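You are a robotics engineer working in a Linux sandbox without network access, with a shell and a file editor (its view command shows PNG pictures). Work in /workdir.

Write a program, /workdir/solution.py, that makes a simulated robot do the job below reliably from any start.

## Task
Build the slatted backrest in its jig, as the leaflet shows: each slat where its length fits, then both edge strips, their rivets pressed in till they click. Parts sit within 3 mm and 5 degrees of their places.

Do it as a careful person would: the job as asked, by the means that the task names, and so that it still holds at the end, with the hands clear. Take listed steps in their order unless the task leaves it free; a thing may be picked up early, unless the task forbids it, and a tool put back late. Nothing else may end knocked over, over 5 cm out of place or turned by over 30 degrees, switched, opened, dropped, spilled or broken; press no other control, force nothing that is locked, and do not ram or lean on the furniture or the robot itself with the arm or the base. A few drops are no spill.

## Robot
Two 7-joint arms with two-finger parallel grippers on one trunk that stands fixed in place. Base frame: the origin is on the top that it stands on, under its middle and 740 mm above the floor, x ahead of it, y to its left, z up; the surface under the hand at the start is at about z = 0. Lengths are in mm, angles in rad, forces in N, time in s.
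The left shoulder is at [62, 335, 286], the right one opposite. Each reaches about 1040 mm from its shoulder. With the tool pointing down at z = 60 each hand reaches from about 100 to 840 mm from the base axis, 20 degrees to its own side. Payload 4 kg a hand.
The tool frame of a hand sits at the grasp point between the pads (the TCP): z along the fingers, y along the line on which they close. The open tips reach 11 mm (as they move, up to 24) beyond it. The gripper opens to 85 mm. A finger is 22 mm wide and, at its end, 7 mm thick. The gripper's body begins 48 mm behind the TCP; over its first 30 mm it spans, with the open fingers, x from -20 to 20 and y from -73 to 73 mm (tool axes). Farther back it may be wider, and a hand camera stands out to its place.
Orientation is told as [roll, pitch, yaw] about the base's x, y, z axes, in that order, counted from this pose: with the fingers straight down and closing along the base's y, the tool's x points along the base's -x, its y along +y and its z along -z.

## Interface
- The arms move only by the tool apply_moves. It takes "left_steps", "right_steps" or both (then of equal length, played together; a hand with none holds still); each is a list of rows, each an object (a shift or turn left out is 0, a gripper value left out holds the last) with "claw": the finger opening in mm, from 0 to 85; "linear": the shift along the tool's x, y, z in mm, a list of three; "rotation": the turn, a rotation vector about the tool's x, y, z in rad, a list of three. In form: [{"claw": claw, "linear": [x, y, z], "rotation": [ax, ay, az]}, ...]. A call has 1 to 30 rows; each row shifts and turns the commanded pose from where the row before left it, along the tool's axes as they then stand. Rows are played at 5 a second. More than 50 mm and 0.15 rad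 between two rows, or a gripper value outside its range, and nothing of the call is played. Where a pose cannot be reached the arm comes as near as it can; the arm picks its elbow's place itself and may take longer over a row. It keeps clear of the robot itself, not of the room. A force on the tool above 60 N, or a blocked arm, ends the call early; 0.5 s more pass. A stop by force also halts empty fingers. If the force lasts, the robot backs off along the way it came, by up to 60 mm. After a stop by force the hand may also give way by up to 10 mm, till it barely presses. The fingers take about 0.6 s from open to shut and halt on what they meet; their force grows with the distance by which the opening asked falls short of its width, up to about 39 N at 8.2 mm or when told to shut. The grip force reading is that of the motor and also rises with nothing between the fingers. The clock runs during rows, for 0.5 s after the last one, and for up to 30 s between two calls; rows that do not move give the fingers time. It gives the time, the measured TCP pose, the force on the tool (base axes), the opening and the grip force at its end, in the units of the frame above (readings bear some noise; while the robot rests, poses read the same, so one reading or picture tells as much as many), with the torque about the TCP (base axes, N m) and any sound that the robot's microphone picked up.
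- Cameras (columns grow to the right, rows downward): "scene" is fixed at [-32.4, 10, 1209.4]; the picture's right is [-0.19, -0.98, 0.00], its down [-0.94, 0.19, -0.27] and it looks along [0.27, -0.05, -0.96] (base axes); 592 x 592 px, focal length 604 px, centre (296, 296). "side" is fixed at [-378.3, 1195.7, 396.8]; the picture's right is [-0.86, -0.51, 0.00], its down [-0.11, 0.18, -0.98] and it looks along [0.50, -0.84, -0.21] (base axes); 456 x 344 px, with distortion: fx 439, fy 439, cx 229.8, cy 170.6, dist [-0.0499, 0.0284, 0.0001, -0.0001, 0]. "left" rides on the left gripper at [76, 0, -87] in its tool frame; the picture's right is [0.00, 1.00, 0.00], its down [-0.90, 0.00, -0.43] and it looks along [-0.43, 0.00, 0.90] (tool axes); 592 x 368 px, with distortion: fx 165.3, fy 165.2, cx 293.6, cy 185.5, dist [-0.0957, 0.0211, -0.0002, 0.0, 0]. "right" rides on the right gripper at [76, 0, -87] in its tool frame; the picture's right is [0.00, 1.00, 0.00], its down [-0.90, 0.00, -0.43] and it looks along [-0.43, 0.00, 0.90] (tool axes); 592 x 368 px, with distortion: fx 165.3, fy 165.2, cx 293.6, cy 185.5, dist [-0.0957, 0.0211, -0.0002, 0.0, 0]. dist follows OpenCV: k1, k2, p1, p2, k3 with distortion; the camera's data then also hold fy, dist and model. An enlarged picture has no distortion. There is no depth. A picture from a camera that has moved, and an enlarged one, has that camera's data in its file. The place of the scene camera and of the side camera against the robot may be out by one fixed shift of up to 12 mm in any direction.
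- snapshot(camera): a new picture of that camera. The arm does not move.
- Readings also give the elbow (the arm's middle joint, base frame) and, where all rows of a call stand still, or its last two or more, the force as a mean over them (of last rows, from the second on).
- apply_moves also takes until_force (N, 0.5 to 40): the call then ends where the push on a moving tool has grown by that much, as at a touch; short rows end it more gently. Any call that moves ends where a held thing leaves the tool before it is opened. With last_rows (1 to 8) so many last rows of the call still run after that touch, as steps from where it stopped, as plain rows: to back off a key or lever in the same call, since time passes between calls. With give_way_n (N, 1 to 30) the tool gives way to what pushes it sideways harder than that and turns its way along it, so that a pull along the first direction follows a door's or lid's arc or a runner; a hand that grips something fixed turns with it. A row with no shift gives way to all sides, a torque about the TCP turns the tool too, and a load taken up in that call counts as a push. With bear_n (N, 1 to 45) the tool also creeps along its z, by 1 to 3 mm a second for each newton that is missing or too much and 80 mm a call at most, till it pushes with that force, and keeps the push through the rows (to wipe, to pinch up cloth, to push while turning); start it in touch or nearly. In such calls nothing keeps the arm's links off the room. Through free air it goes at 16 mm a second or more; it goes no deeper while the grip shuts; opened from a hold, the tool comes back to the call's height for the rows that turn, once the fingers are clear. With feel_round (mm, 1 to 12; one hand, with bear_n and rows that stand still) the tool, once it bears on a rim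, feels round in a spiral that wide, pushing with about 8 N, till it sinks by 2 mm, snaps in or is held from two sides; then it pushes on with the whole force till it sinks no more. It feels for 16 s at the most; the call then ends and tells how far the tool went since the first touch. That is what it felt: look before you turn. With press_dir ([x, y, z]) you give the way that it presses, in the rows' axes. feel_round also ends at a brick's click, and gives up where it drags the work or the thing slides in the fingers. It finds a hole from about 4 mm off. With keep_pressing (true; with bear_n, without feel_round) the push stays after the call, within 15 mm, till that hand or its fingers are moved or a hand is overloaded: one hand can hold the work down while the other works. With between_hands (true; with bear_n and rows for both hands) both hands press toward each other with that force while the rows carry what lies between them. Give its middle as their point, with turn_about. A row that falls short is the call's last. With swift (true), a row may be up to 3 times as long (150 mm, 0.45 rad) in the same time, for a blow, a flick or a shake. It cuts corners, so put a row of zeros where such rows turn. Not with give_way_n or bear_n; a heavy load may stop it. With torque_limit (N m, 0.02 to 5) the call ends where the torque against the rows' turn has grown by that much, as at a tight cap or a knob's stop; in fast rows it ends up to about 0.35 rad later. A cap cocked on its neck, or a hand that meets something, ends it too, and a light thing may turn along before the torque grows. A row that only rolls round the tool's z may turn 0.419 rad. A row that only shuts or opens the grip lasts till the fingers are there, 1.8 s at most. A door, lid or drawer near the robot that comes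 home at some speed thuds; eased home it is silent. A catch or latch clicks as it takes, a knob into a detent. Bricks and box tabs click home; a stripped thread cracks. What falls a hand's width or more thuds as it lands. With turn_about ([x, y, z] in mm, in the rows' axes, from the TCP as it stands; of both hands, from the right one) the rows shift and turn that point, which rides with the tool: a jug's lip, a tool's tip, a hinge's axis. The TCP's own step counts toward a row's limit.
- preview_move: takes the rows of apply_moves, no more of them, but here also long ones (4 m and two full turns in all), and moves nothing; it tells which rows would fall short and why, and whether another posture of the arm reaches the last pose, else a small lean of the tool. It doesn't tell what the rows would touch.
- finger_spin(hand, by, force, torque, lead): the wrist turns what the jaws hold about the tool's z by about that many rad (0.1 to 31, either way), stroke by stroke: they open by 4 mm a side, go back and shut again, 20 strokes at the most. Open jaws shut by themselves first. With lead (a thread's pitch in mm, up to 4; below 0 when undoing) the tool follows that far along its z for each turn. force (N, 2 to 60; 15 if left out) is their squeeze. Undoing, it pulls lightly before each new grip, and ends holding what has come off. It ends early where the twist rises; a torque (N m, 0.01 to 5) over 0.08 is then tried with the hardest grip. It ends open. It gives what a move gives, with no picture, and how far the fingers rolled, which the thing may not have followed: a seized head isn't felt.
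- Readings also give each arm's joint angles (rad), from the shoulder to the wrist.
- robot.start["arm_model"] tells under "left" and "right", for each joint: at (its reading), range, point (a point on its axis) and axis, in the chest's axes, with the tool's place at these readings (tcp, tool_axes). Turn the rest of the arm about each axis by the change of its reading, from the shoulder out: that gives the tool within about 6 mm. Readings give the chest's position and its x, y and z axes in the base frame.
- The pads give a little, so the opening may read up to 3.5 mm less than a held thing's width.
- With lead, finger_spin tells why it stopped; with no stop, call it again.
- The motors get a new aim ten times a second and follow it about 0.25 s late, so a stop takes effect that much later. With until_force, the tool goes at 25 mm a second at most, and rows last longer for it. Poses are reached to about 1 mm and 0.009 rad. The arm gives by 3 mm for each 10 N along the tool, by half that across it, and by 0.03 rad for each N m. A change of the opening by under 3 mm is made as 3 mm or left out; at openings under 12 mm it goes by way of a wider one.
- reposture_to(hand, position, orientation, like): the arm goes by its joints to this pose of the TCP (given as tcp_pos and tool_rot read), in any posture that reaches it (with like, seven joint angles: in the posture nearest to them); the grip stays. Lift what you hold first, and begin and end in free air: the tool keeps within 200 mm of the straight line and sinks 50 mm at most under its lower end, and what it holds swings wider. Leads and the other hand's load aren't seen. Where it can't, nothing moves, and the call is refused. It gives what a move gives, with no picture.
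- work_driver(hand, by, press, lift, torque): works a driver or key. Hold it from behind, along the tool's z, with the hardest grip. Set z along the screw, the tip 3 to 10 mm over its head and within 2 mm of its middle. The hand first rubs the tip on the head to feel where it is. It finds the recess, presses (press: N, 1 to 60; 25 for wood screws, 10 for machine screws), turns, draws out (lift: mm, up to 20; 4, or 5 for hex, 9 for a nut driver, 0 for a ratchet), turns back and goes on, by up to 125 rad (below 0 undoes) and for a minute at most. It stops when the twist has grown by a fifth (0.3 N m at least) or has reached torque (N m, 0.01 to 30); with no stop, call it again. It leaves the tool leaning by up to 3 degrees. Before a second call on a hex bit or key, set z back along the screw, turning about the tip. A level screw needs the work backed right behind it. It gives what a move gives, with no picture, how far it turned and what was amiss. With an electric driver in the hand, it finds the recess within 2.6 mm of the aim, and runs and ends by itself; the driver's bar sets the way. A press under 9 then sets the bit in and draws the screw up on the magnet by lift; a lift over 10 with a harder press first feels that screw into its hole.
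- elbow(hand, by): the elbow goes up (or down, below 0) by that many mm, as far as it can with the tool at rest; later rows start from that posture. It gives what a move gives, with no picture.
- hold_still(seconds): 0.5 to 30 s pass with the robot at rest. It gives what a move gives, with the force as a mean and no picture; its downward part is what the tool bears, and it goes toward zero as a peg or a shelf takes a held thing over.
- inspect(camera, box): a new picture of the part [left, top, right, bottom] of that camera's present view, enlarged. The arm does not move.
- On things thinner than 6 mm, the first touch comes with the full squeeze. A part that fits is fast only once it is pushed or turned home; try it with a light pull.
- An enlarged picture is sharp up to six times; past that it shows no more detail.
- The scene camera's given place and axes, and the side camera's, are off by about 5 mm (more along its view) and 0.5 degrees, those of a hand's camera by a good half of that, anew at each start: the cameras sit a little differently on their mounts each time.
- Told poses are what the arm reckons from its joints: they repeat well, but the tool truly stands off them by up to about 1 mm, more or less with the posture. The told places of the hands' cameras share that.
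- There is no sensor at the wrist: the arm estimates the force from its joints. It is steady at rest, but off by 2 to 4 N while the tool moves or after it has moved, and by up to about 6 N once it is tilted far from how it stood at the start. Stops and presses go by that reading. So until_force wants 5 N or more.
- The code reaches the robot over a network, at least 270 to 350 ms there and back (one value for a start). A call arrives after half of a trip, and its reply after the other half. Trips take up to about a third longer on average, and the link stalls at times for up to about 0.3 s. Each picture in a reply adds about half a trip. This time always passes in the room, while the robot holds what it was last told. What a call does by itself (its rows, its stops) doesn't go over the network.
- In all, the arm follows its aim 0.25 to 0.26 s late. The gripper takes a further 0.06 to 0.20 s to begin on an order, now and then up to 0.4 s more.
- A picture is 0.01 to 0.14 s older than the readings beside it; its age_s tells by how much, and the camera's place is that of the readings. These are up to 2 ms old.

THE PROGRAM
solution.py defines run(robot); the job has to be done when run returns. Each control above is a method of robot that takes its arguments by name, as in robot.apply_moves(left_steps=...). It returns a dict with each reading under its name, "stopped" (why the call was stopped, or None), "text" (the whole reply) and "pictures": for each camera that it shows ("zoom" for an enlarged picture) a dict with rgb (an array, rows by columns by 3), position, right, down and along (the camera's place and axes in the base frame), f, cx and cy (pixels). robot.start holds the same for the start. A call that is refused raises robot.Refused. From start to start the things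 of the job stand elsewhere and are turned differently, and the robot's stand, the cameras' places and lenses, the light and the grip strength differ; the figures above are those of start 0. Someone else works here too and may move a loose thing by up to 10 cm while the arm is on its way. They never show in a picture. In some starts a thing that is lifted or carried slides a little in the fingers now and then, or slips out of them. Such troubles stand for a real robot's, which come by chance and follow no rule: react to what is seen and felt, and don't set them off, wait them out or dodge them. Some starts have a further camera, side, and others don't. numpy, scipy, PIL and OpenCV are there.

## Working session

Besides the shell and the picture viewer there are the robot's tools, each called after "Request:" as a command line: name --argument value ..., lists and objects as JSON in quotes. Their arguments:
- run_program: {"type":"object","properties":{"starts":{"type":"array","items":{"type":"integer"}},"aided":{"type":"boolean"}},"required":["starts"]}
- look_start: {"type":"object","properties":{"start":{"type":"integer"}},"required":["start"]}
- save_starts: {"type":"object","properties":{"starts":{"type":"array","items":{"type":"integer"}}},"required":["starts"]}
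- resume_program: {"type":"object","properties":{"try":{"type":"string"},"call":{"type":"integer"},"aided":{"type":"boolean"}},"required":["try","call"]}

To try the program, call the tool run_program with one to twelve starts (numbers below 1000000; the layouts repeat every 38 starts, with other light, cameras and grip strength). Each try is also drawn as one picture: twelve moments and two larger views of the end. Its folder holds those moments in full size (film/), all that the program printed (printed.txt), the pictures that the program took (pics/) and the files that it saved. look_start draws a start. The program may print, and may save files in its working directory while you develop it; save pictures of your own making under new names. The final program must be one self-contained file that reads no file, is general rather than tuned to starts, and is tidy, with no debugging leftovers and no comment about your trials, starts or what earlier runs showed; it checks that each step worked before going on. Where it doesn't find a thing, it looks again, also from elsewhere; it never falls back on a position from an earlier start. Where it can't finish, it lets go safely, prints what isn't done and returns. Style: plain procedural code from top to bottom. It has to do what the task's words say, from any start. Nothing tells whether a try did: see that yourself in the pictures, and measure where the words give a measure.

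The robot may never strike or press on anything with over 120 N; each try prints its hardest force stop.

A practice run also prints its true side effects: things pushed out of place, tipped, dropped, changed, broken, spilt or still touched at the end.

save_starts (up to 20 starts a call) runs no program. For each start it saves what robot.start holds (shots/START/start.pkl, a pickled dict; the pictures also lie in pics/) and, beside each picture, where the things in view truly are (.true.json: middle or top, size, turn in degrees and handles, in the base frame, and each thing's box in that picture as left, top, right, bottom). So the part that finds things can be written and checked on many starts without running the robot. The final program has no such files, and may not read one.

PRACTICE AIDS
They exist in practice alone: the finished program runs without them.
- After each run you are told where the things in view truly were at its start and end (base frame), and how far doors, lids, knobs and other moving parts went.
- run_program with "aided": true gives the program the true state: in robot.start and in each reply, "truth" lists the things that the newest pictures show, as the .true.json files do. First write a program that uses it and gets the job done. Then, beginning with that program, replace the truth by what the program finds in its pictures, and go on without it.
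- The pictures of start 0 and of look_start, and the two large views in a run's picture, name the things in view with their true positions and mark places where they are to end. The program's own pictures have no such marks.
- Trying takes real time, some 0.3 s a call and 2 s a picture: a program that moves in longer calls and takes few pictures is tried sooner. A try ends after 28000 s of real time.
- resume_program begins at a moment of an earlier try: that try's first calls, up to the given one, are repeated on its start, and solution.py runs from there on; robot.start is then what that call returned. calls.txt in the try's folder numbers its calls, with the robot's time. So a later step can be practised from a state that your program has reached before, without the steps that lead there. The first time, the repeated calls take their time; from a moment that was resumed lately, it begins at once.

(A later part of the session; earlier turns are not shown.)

```bash
cd /workdir; wc -l src/*.py; cat src/a_base.py src/b_motion.py
```

```text
   269 src/a_base.py
   322 src/b_motion.py
   239 src/c_vision.py
   559 src/d_find.py
   271 src/e_grips.py
   183 src/f_seats.py
   174 src/z_run.py
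  2017 total
"""Build the slatted backrest: seven slats, two edge strips and four push rivets.

The hand cameras find and measure everything by fitting the outlines of the known parts to the
pictures. Lengths are in mm and angles in rad; a pose is a 4 x 4 matrix in the base frame.
"""
import contextlib
import functools
import heapq
import itertools
from types import SimpleNamespace

import cv2
import numpy as np
from numpy.linalg import inv, norm
from scipy import ndimage
from scipy.spatial.transform import Rotation

HANDS = ("right", "left")
UP = np.array([0.0, 0.0, 1.0])

# The parts. The frame's x points to its TOP end, and its z counts from the face under the strips.
SLAT_LENGTHS = 229.25 + 9.55 * np.arange(7)
SLAT_WIDTH, SLAT_PAD, SLAT_THICK, SLAT_HEIGHT, SLAT_TAPER = 20.0, 19.0, 7.5, 27.0, 1.4
STRIP_LENGTH, STRIP_WIDTH, STRIP_THICK, STRIP_HOLE = 246.2, 24.0, 8.0, 112.6
HEAD_RADIUS, HEAD_THICK, DOME, SHANK_RADIUS, SHANK = 7.45, 6.0, 2.4, 2.9, 16.0
RIVET_SLANT = 0.3  # Of a rivet that rests on its tip and the edge of its head.
FRAME_END, FRAME_SIDE, FRAME_TAPER, FRAME_HEIGHT, FRAME_RIM = 130.1, 142.15, 0.17, 24.2, 3.35
POCKET_PITCH, POCKET_DEPTH, POCKET_PLAY = 28.0, 7.5, 0.55
HOLES = np.array([[111, -106.1, 0], [-111, -143.9, 0], [111, 106.1, 0], [-111, 143.9, 0]])
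FEELING_PLACES = [(1.6, 0), (-1.6, 0), (0.8, 1.4), (-0.8, 1.4), (-0.8, -1.4), (0.8, -1.4), (2.4, -1.4), (3.2, 0),
                  (2.4, 1.4), (-2.4, 1.4), (-3.2, 0), (-2.4, -1.4), (0, 0)]  # Where a rivet seeks its hole.

# The arms. SIGNS turns joint readings into turns about z, y, z, y, z, y, z from the shoulder out.
SHOULDER = {"right": np.array([60.0, -330.0, 285.7]), "left": np.array([60.0, 330.0, 285.7])}
SIGNS = {"right": np.array([1, 1, -1, 1, -1, 1, -1]), "left": np.array([-1, 1, 1, 1, 1, 1, 1])}
UPPER_ARM, FOREARM, WRIST, LINK_RADIUS, ARM_GAP = 420.8, 314.4, 309.4, 62, 165
JOINT_LOW = np.array([-2.2, -2.0, -2.9, 0.45, -1.6, 0.15, -2.85])
JOINT_HIGH = np.array([2.2, 2.0, 2.9, 2.49, 1.6, 1.9, 2.85])
CAMERA_AT = np.array([76.0, 0.0, -87.0])
FLIP = np.diag([-1.0, 1.0, -1.0, 1.0])  # The tool's axes at told angles of zero.

# The height map. What is not seen to be table counts as TALL, and what lies beyond the table as a WALL.
MAP_ORIGIN, MAP_SIZE = np.array([-300, -1200]), (1300, 2300)
TABLE, TALL, WALL = -1.0, 280.0, 3000.0
POSTS = [((0, 0), 58), ((60, -330), 50), ((60, 330), 50)]  # The robot's trunk and the feet of its arms.

# All that is known during a run; run() fills it.
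job = SimpleNamespace()


class Setback(Exception):
    """A step did not work; the part in question is to be looked for and tried again."""


# ---------------------------------------------------------------------------------------- poses

def pose(at=(0, 0, 0), heading=0.0, pitch=0.0, roll=0.0):
    result = np.eye(4)
    result[:3, :3] = Rotation.from_euler("ZYX", [heading, pitch, roll]).as_matrix()
    result[:3, 3] = at
    return result


def tool_pose(at, heading, lean=0.0):
    """Fingers down with the camera on the side of heading; a positive lean raises the camera."""
    return pose(at, heading, -lean, np.pi)


def nudge(change):
    """The pose made of a shift and a rotation vector."""
    result = np.eye(4)
    result[:3, :3] = cv2.Rodrigues(np.array(change[3:6], float))[0]
    result[:3, 3] = change[:3]
    return result


def moved(base, shift):
    result = base.copy()
    result[:3, 3] += shift
    return result


def apply(base, points):
    return np.asarray(points, float) @ base[:3, :3].T + base[:3, 3]


def heading_of(vector):
    return np.arctan2(vector[1], vector[0])


def towards(heading):
    return np.array([np.cos(heading), np.sin(heading), 0.0])


def wrap(angle):
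    return (angle + np.pi) % (2 * np.pi) - np.pi


def unit(vectors):
    return vectors / np.maximum(norm(vectors, axis=-1, keepdims=True), 1e-9)


# --------------------------------------------------------------------------------------- shapes
# A shape has convex pieces (its volume) and edge samples. A sample holds a point, the edge's
# direction and the normals of the two faces that meet there. It is seen where just one of the
# faces looks at the camera; the lip of a dark hollow is seen wherever its first face does.

def edge(start, end, first, second, step, lip=False):
    start, end = np.asarray(start, float), np.asarray(end, float)
    count = max(1, round(norm(end - start) / step))
    points = start + (np.arange(count)[:, None] + 0.5) / count * (end - start)
    return np.c_[points, np.tile(np.r_[unit(end - start), first, second, lip], (count, 1))]


def ring(radius, count):
    angles = np.arange(count) * 2 * np.pi / count
    return radius * np.c_[np.cos(angles), np.sin(angles), np.zeros(count)]


def hole_lip(centre, radius, face):
    points = centre + ring(radius, 20)
    return [edge(a, b, face, unit(centre - (a + b) / 2), 9, True)
            for a, b in zip(points, np.roll(points, -1, 0))]


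def prism_edges(outline, depth, step):
    """Edges of an outline, listed anticlockwise about depth, that is swept along depth."""
    axis = unit(depth)
    ends = np.roll(outline, -1, 0)
    sides = unit(np.cross(ends - outline, axis))
    edges = []
    for a, b, side, before in zip(outline, ends, sides, np.roll(sides, 1, 0)):
        edges += [edge(a, b, -axis, side, step), edge(a + depth, b + depth, axis, side, step),
                  edge(a, a + depth, side, before, step / 2)]
    return edges


def box(xs, ys, zs):
    return np.array(list(itertools.product(xs, ys, zs)), float)


def make_shape(colour, pieces, edges, **sizes):
    return SimpleNamespace(colour=colour, pieces=pieces, points=np.vstack(pieces), edges=np.vstack(edges), **sizes)


def bar_skin(length, width, thick, top, count=233):
    """Points spread evenly over the four long faces of a bar, with their normals. top(x) is its upper face."""
    x = ((np.arange(count) + 0.5) / count - 0.5) * length
    corners = np.cumsum([0, width, thick, width, thick])
    round_it = np.arange(count) * 0.618034 % 1 * corners[-1]
    y = np.interp(round_it, corners, np.array([-1, 1, 1, -1, -1]) * width / 2)
    z = np.interp(round_it, corners, [0, 0, -thick, -thick, 0]) + top(x)
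    return np.c_[x, y, z, np.array([UP, [0, 1, 0], -UP, [0, -1, 0]])[np.digitize(round_it, corners) - 1]]


def slat_top(length, x):
    """Height of a slat's upper face above its feet."""
    rise = np.maximum(1 - (x / (length / 2 - SLAT_PAD)) ** 2, 0)
    return SLAT_THICK + (SLAT_HEIGHT - SLAT_THICK) * rise


def slat_shape(length):
    """A slat along x, arch up, with its origin between its feet."""
    xs = np.r_[-length / 2, np.linspace(-1, 1, 13) * (length / 2 - SLAT_PAD), length / 2]
    top = np.c_[xs, np.full(len(xs), -SLAT_WIDTH / 2), slat_top(length, xs)]
    bottom = top - SLAT_THICK * UP
    bottom[[0, -1], 0] += SLAT_TAPER, -SLAT_TAPER
    across = np.array([0, SLAT_WIDTH, 0])
    corners = np.stack([top, bottom, top + across, bottom + across], 1)
    sections = [np.linspace(first, second, 4) for first, second in zip(corners, corners[1:])]
    pieces = [np.vstack(section[k:k + 2]) for section in sections for k in range(3)]
    edges = prism_edges(np.vstack([top, bottom[::-1]]), across, 3)
    skin = bar_skin(length, SLAT_WIDTH, SLAT_THICK, functools.partial(slat_top, length))
    return make_shape("slat", pieces, edges, skin=skin, length=length, width=SLAT_WIDTH, height=SLAT_HEIGHT)


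def strip_shape():
    """A strip along x with its origin in the middle of its lower face."""
    corner = ring(5.0, 12)
    outline = np.array([corner[(3 * i + k) % 12] + [sx * (STRIP_LENGTH / 2 - 5), sy * (STRIP_WIDTH / 2 - 5), 0]
                        for i, (sx, sy) in enumerate(((1, 1), (-1, 1), (-1, -1), (1, -1))) for k in range(4)])
    edges = prism_edges(outline, STRIP_THICK * UP, 3)
    for x in (-STRIP_HOLE, STRIP_HOLE):
        edges += hole_lip(np.array([x, 0, STRIP_THICK]), 3.45, UP)
    xs = np.linspace(-0.5, 0.5, 34) * STRIP_LENGTH
    pieces = [box(pair, (-STRIP_WIDTH / 2, STRIP_WIDTH / 2), (0, STRIP_THICK)) for pair in zip(xs, xs[1:])]
    skin = bar_skin(STRIP_LENGTH, STRIP_WIDTH, STRIP_THICK, lambda x: STRIP_THICK)
    return make_shape("strip", pieces, edges, skin=skin, length=STRIP_LENGTH, width=STRIP_WIDTH, height=STRIP_THICK)


def rivet_shape():
    """A rivet with its origin in the middle of its head and its shank along x."""
    under, tip = HEAD_THICK / 2, HEAD_THICK / 2 + SHANK
    head = [(-under - DOME, 0.01), (-under - 0.8 * DOME, 3.3), (-under - 0.35 * DOME, 6), (-under, HEAD_RADIUS),
            (under, HEAD_RADIUS)]
    shank = [(under, SHANK_RADIUS), (tip - 2, SHANK_RADIUS), (tip, 1.8), (tip, 0.01)]
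    circle = np.roll(ring(1.0, 36), 1, 1)
    grid = np.array([radius * circle + [x, 0, 0] for x, radius in head + shank])
    ahead = np.roll(grid, -1, 1)
    faces = unit(np.cross((ahead - grid)[1:] + (ahead - grid)[:-1], grid[1:] - grid[:-1]))
    edges = []
    for i, k in itertools.product(range(len(faces)), range(36)):
        edges.append(edge(grid[i, k], grid[i + 1, k], faces[i, k], faces[i, k - 1], 1.0))
        if i not in (0, len(head)):
            edges.append(edge(grid[i, k], ahead[i, k], faces[i, k], faces[i - 1, k], 1.0))
    pieces = [grid[:len(head), ::3].reshape(-1, 3), grid[len(head):, ::6].reshape(-1, 3)]
    return make_shape("dark", pieces, edges, length=tip + under + DOME, width=2 * HEAD_RADIUS)


def frame_outline(inset, z):
    end, side = FRAME_END - inset, FRAME_SIDE - inset
    return np.array([[sx * end, sy * (side - FRAME_TAPER * sx * end), z]
                     for sx, sy in ((1, 1), (-1, 1), (-1, -1), (1, -1))])


def frame_shape():
    """The frame's rim, holes and pockets; the pieces also cover the jig and the rivet holder."""
    outer, rim, face, inner = (frame_outline(*a) for a in ((0, FRAME_RIM), (3, FRAME_RIM), (0, 0), (26, 0)))
    pieces, edges, rails = [], [], []
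    for i in range(4):
        side = unit(np.cross(outer[i] - outer[i - 1], UP))
        edges.append(edge(outer[i - 1], outer[i], UP, side, 2))
        edges += hole_lip(HOLES[i], 3.33, UP)
        pieces += [np.vstack([a[[i - 1, i]], b[[i - 1, i]]]) for a, b in ((outer, rim), (face, inner))]
        rails.append(np.vstack([outline[[i - 1, i]] * [1, 1, 0] + z * UP for outline in (outer, frame_outline(34, 0))
                                for z in (FRAME_RIM, 9 - FRAME_HEIGHT)]))
        pieces.append(box(outer[i, 0] + np.sign(outer[i, 0]) * np.array([-43, 13]),
                          outer[i, 1] + np.sign(outer[i, 1]) * np.array([-43, 13 + 6 * (outer[i, 0] > 0)]), [-5]))
    for slot, sy in itertools.product(range(7), (1, -1)):
        x, y = POCKET_PITCH * (3 - slot), sy * (SLAT_LENGTHS[slot] / 2 + POCKET_PLAY)
        half = SLAT_WIDTH / 2 + POCKET_PLAY
        edges.append(edge([x - 8, y, 0], [x + 8, y, 0], UP, [0, -sy, 0], 3, True))
        edges += [edge([x + sx * half, y - 2 * sy, 0], [x + sx * half, y - 13 * sy, 0], UP, [-sx, 0, 0], 3, True)
                  for sx in (1, -1)]
    pieces += [box((-148.5, 148.5), (-184, 184), [9 - FRAME_HEIGHT]), box((-125, 65), (-238, -212), [12 - FRAME_HEIGHT])]
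    return make_shape("grey", pieces, edges, rails=rails)


def tip_reach(opening):
    """How far the finger tips stand beyond the TCP."""
    return float(np.interp(opening, [0, 20, 40, 60, 85], [24.4, 24.3, 22.6, 19.2, 11.2]))


def gripper_pieces(opening):
    """Pads, fingers, linkages and palm in the tool frame."""
    y, z = opening / 2, tip_reach(opening)
    sections = [(11, [(y, z), (y + 6.5, z), (y + 6.5, z - 38), (y, z - 38)]),
                (8, [(y + 6, z - 7), (y + 14, z - 8), (y + 14, z - 45), (y + 6, z - 45)]),
                (19.5, [(y, z - 39), (y + 15, z - 36), (24, -88), (6, -88)]),
                (13, [(y + 8, z - 36), (y + 27, z - 42), (y / 4 + 64, z / 2 - 80), (58, -92), (15, -92)])]
    pieces = [np.array([[sx * half, sy * b, c] for sx in (1, -1) for b, c in section])
              for half, section in sections for sy in (1, -1)]
    return pieces + [np.vstack([box((-19, 19), (-15, 15), [-53.5]), box((-30, 30), (-42, 42), [-90])])]


def pad_shape(opening):
    """The camera's side of the two light pads in the tool frame."""
    y, z = opening / 2, tip_reach(opening) - 3.3
    edges = []
    for sy in (1, -1):
        outside = sy * (y + 6.5)
        edges += [edge([11, outside, z - 2], [11, outside, z - 32], [1, 0, 0], [0, sy, 0], 1, True),
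                  edge([11, sy * (y + 2), z - 33.95], [11, sy * (y + 6), z - 33.95], [1, 0, 0], -UP, 0.3, True),
                  edge([11, sy * (y + 2), z], [11, sy * (y + 6), z], [1, 0, 0], UP, 0.3)]
    return make_shape("dark", gripper_pieces(opening), edges)


SLATS = [slat_shape(length) for length in SLAT_LENGTHS]
STRIP, RIVET, FRAME = strip_shape(), rivet_shape(), frame_shape()
# ------------------------------------------------------------------------------ the arms' geometry

def posture(hand, tool):
    """Joint turns that reach a tool pose with the elbow straight up and the wrist bent downward, or None."""
    wrist = tool[:3, 3] - WRIST * tool[:3, 2] - SHOULDER[hand]
    cosine = (wrist @ wrist - UPPER_ARM ** 2 - FOREARM ** 2) / (2 * UPPER_ARM * FOREARM)
    if abs(cosine) >= 1:
        return None
    bend, azimuth = np.arccos(cosine), heading_of(wrist)
    lift = np.arctan2(norm(wrist[:2]), wrist[2]) - np.arctan2(FOREARM * np.sin(bend), UPPER_ARM + FOREARM * cosine)
    turn = pose(heading=azimuth, pitch=lift + bend)[:3, :3].T @ tool[:3, :3] * [-1, -1, 1]
    twist, flex, spin = heading_of(turn[:, 2]), np.arccos(np.clip(turn[2, 2], -1, 1)), np.arctan2(turn[2, 1], -turn[2, 0])
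    joints = np.array([azimuth, lift, 0, bend, twist, flex, spin])
    return joints if (JOINT_LOW < joints).all() and (joints < JOINT_HIGH).all() else None


def strain(joints):
    """How awkward a posture is: a straight or fully bent wrist, a folded or stretched elbow."""
    return (4 * max(0, 0.35 - joints[5]) + 3 * max(0, joints[5] - 1.6) + 3 * max(0, joints[3] - 2.35)
            + 3 * max(0, 0.9 - joints[3]) + 2 * max(0, abs(joints[6]) - 2.5))


def arm_places(hand, joints):
    """For rows of joint turns: points along the arm's links, the TCPs and the tool's axes."""
    upper = Rotation.from_euler("ZY", joints[:, :2])
    fore = upper * Rotation.from_euler("ZY", joints[:, 2:4])
    last = fore * Rotation.from_euler("ZYZ", joints[:, 4:])
    elbow = SHOULDER[hand] + upper.apply(UPPER_ARM * UP)
    wrist = elbow + fore.apply(FOREARM * UP)
    tcp = wrist + last.apply(WRIST * UP)
    links = np.concatenate([np.linspace(a, b, 6, axis=1) for a, b in (
        (SHOULDER[hand], elbow), (elbow, wrist), (wrist, wrist + 0.45 * (tcp - wrist)))], 1)
    return links, tcp, last.as_matrix() * [-1, -1, 1]


def point_cloud(pieces, step):
    return np.vstack([np.linspace(a, b, int(norm(b - a) / step) + 2)
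                      for piece in pieces for a, b in itertools.combinations(piece, 2)])


@functools.lru_cache(maxsize=None)
def hand_cloud(opening, step):
    """Points on the hand in the tool frame; step is their spacing on the fingers."""
    gripper = gripper_pieces(opening)
    body = [box((63, 98), (-18, 18), (-115, -80)), box((-55, -29), (-20, 20), (-122, -84)),
            box((0, 82), (-46, 46), (-168, -138))]
    rings = [ring(radius, 24) + z * UP for radius, z in ((39, -90), (39, -115), (47, -140), (47, -180))]
    return np.vstack([point_cloud(gripper[:4], step), point_cloud(gripper[4:] + body, 4 * step), *rings])


# ---------------------------------------------------------------------------------- the height map

def cells(points):
    places = np.round(points[..., :2] - MAP_ORIGIN).astype(int)
    return np.clip(places[..., 1], 0, MAP_SIZE[1] - 1), np.clip(places[..., 0], 0, MAP_SIZE[0] - 1)


def part_heights(margin, skip=None):
    """The height of the jig and the parts on each square millimetre, all widened by margin."""
    bodies = [(thing.shape, thing.pose) for thing in job.loose + job.placed if thing is not skip]
    if job.frame is not None:
        bodies.append((FRAME, job.frame))
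    heights = np.full(MAP_SIZE[::-1], TABLE, np.float32)
    for piece in sorted((apply(where, piece) for shape, where in bodies for piece in shape.pieces),
                        key=lambda piece: piece[:, 2].max()):
        fill(heights, piece[:, :2] - MAP_ORIGIN, float(piece[:, 2].max()))
    return cv2.dilate(heights, disc(margin))


def height_map(margin, skip=None):
    return np.maximum(part_heights(margin, skip), job.room)


def headroom(points, heights):
    """How far the lowest of the points stays above the map."""
    return (points[..., 2] - heights[cells(points)]).min()


def link_room(hand, links):
    """For each posture, by how much the arm's links keep off tall things and off the other arm's shoulder."""
    links = links[:, 3:]
    above = links[..., 2] - LINK_RADIUS - job.room_for_links[cells(links)]
    aside = norm((links - SHOULDER[other_hand(hand)])[..., :2], axis=2) - ARM_GAP
    return np.minimum(above, aside).min(1)


def links_clear(hand, links):
    """Whether the links keep off tall things and off the other arm, or at least get no nearer than at first."""
    other = other_hand(hand)
    theirs, tcp, _ = arm_places(other, job.arm[other].joints[None])
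    gaps = norm(links[:, :, None] - np.vstack([theirs[0], tcp]), axis=3).min((1, 2)) - ARM_GAP
    return all(room.min() > min(0, room[0] - 3) for room in (gaps, link_room(hand, links)))


def other_hand(hand):
    return HANDS[1 - HANDS.index(hand)]


def moving_cloud(hand, opening, load):
    cloud = hand_cloud(round(opening), 8)
    return cloud if load is None else np.vstack([cloud, apply(load.pose, load.shape.points)])


def travel_map():
    """Heights to stay above in free moves; low things that went unseen are cleared as well."""
    return np.maximum(height_map(8), 30) + 6


def hover_over(hand, tool, cloud, heights):
    """The lowest pose straight above a tool pose from which the arm can travel, or None."""
    rise = max(0.0, 3 - headroom(apply(tool, cloud), heights))
    hover = moved(tool, rise * UP)
    postures = [posture(hand, tool), posture(hand, hover)]
    if rise > 110 or any(joints is None for joints in postures):
        return None
    return hover if link_room(hand, arm_places(hand, np.array(postures))[0]).min() > 25 else None


# ------------------------------------------------------------------------------------------ motion

def note(reply):
    """Keep a reply's readings."""
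    for hand in HANDS:
        if hand + "_tcp_pos" in reply:
            arm = job.arm[hand]
            arm.tool = pose(reply[hand + "_tcp_pos"], *reply[hand + "_tool_rot"][::-1]) @ FLIP
            arm.joints = SIGNS[hand] * reply[hand + "_joint angles"]
            arm.opening, arm.squeeze = reply[hand + "_gripper_width"], reply[hand + "_grasp_force"]
            arm.force = np.array(reply[hand + "_contact_force"])
    job.clicks += any(line.startswith("heard") and ("snap" in line or "click" in line)
                      for line in reply["text"].splitlines())
    return reply


def check_load(hand, reply):
    """Raise a setback if the part in the hand has slipped out or turned over."""
    arm = job.arm[hand]
    if arm.load is None:
        return
    if "left the tool" in (reply["stopped"] or "") or arm.opening < 2.5:
        job.missed_at, job.attempt, arm.load = (arm.tool @ arm.load.pose)[:3, 3], None, None
        raise Setback("the part slipped out of the fingers")
    if arm.opening < 0.6 * arm.load.width:
        arm.load.width = arm.opening
        raise Setback("the part turned in the fingers")


def slide(hand, target, step=15.0, rest=0, **options):
    """Move the tool straight to a pose. Gives the last reply; its "stopped" tells of a touch."""
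    arm = job.arm[hand]
    start = arm.aim
    change = inv(start) @ target
    turn = Rotation.from_matrix(change[:3, :3]).as_rotvec()
    count = int(max(1, np.ceil(norm(change[:3, 3]) / step), np.ceil(norm(turn) / 0.1)))
    rows = [{"linear": (change[:3, 3] @ nudge(np.r_[0, 0, 0, turn * i / count])[:3, :3] / count).tolist(),
             "rotation": (turn / count).tolist()} for i in range(count)] + [{}] * rest
    arm.aim = target
    for first in range(0, len(rows), 30):
        reply = note(job.robot.apply_moves(**{hand + "_steps": rows[first:first + 30]}, **options))
        if reply["stopped"]:
            line = target[:3, 3] - start[:3, 3]
            share = np.clip((arm.tool[:3, 3] - start[:3, 3]) @ line / max(line @ line, 1e-6), 0, 1)
            arm.aim = start @ nudge(share * np.r_[change[:3, 3], turn])
            break
    if norm(arm.aim[:3, 3] - arm.tool[:3, 3]) > 25:
        arm.aim = arm.tool
    check_load(hand, reply)
    return reply


def rise(hand, height, step=15.0):
    return slide(hand, moved(job.arm[hand].aim, height * UP), step)


def steer(hand, tool):
    """Move the tool a short way to a pose, and take up as much as can be of the arm's dead band."""
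    arm = job.arm[hand]
    slide(hand, tool, 8)
    for tolerance in (0.3, 0.35, 0.4, 0.5, 0.6):
        shift = apply(tool, 35 * UP) - apply(arm.tool, 35 * UP)
        turn = Rotation.from_matrix(arm.tool[:3, :3].T @ tool[:3, :3]).as_rotvec()
        turn[abs(turn) < 0.005] = 0
        if norm(shift[:2]) < tolerance and not turn.any():
            break
        slide(hand, moved(arm.aim, 0.6 * shift) @ nudge(np.r_[0, 0, 0, 0.5 * turn]))


def lower(hand, depth):
    """Go down by some way, but stop at whatever is met; tells whether there was something."""
    return bool(slide(hand, moved(job.arm[hand].aim, -depth * UP), 5, until_force=10)["stopped"])


def touch(hand, depth):
    """Go down slowly, by some way at the most; tells whether something was touched."""
    return bool(slide(hand, moved(job.arm[hand].aim, -depth * UP), 1.2, until_force=6)["stopped"])


def set_fingers(hand, opening):
    if abs(job.arm[hand].opening - opening) > 1:
        note(job.robot.apply_moves(**{hand + "_steps": [{"claw": float(opening)}]}))


def swing_is_clear(hand, first, second, cloud, heights):
    """Whether the even turn of all joints from one posture to another touches nothing."""
    joints = np.linspace(first, second, int(abs(second - first).sum() / 0.04) + 3)
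    links, tcp, axes = arm_places(hand, joints)
    line = np.linspace(tcp[0], tcp[-1], len(tcp))
    if norm(tcp - line, axis=1).max() > 170 or tcp[:, 2].min() < line[:, 2].min() - 35:
        return False
    points = cloud @ axes.transpose(0, 2, 1) + tcp[:, None]
    spare = (points[..., 2] - heights[cells(points)]).min(1)
    return spare.min() >= min(0, spare[0] - 1, spare[-1] - 1) and links_clear(hand, links)


def waypoints(hand, start, goal):
    """Tool poses by way of which the arm may get from one pose to another."""
    ends = [job.arm[hand].joints, posture(hand, goal)]
    poses = [moved(end, height * UP) for end in (start, goal) for height in (10, 25, 45, 80, 150, 260)]
    azimuths = [ends[0][0], ends[1][0], (ends[0][0] + ends[1][0]) / 2, 0.0]
    spins = [ends[0][6], ends[1][6], -np.pi / 2, 0.0, np.pi / 2]
    for azimuth, spin, radius, z in itertools.product(azimuths, spins, (265, 340, 420), (90, 130, 220, 340)):
        at = SHOULDER[hand] * [1, 1, 0] + radius * towards(azimuth) + z * UP
        poses.append(tool_pose(at, azimuth - spin))
    return poses


def plan(hand, goal, barred):
    """The tool poses of a free route to a goal, found by a best-first search, or None.

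    barred lists pairs of postures between which the robot has refused to move; moves like those are avoided.
    """
    arm = job.arm[hand]
    cloud, heights = moving_cloud(hand, arm.opening, arm.load), travel_map()
    stops = [(arm.tool, arm.joints), (goal, posture(hand, goal))]
    for tool in waypoints(hand, arm.tool, goal):
        joints = posture(hand, tool)
        if joints is not None and headroom(apply(tool, cloud), heights) > 0:
            stops.append((tool, joints))
    joints = np.array([stop[1] for stop in stops])
    costs = abs(joints[:, None] - joints).max(2) + 0.2 * abs(joints[:, None] - joints).sum(2) + 0.3
    if arm.load is not None:
        costs += np.array([max(0, stop[0][2, 3] - goal[2, 3]) / 80 for stop in stops])  # Parts are carried low.
    queue, reached = [(0.0, 0.0, [0])], set()
    for _ in range(6000):
        if not queue:
            break
        _, cost, route = heapq.heappop(queue)
        here = route[-1]
        if here in reached:
            continue
        if here and (any(abs(joints[route[-2:]] - refused).max() < 0.1 * np.ptp(refused, axis=0).max() for refused in barred)
                     or not swing_is_clear(hand, *joints[route[-2:]], cloud, heights)):
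            continue
        if here == 1:
            return [stops[i] for i in route[1:]]
        reached.add(here)
        for step in set(range(len(stops))) - reached:
            total = cost + costs[here, step]
            heapq.heappush(queue, (total + (step != 1) * costs[step, 1], total, route + [step]))
    return None


def lift_clear(hand):
    """Raise the hand till it and its load are above all that lies below them."""
    arm = job.arm[hand]
    need = 3 - headroom(apply(arm.aim, moving_cloud(hand, arm.opening, arm.load)), travel_map())
    if 2 < need < 120:
        rise(hand, need)


def travel(hand, goal):
    """Take the hand to a pose in free air by a route that touches nothing."""
    arm = job.arm[hand]
    lift_clear(hand)
    make_room(other_hand(hand), hand, goal)
    barred = []
    while len(barred) < 6:
        route = plan(hand, goal, barred)
        if route is None:
            break
        for tool, joints in route:
            try:
                reply = note(job.robot.reposture_to(
                    hand=hand, position=tool[:3, 3].tolist(), like=(SIGNS[hand] * joints).tolist(),
                    orientation=Rotation.from_matrix((tool @ FLIP)[:3, :3]).as_euler("xyz").tolist()))
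            except job.robot.Refused:
                barred.append(np.array([arm.joints, joints]))
                break
            arm.aim = arm.tool if reply["stopped"] else tool
            check_load(hand, reply)
            if reply["stopped"]:
                raise Setback("the arm was stopped on its way")
        else:
            return
    raise Setback("no free route")


def make_room(hand, worker, goal):
    """Swing an idle arm outward if it stands near the way of the other one."""
    way = np.linspace(job.arm[worker].joints, posture(worker, goal), 5)
    links, tcp, _ = arm_places(worker, way)
    busy = np.vstack([links.reshape(-1, 3), tcp])

    def distance(joints):
        links, tcp, _ = arm_places(hand, joints[None])
        return norm(np.vstack([links[0], tcp])[:, None] - busy, axis=2).min()

    if job.parking or distance(job.arm[hand].joints) > 330:
        return
    cloud, heights = moving_cloud(hand, job.arm[hand].opening, None), travel_map()
    options = []
    for azimuth in np.radians(np.arange(0, 91, 15)) * np.sign(SHOULDER[hand][1]):
        tool = tool_pose(SHOULDER[hand] * [1, 1, 0] + 265 * towards(azimuth) + 340 * UP, azimuth)
        if hover_over(hand, tool, cloud, heights) is not None:
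            options.append((min(distance(posture(hand, tool)), 450) - 10 * abs(azimuth), tool))
    gap, tool = max(options, key=lambda option: option[0], default=(0, None))
    if gap > distance(job.arm[hand].joints) + 20:
        job.parking = True
        try:
            travel(hand, tool)
        finally:
            job.parking = False
```

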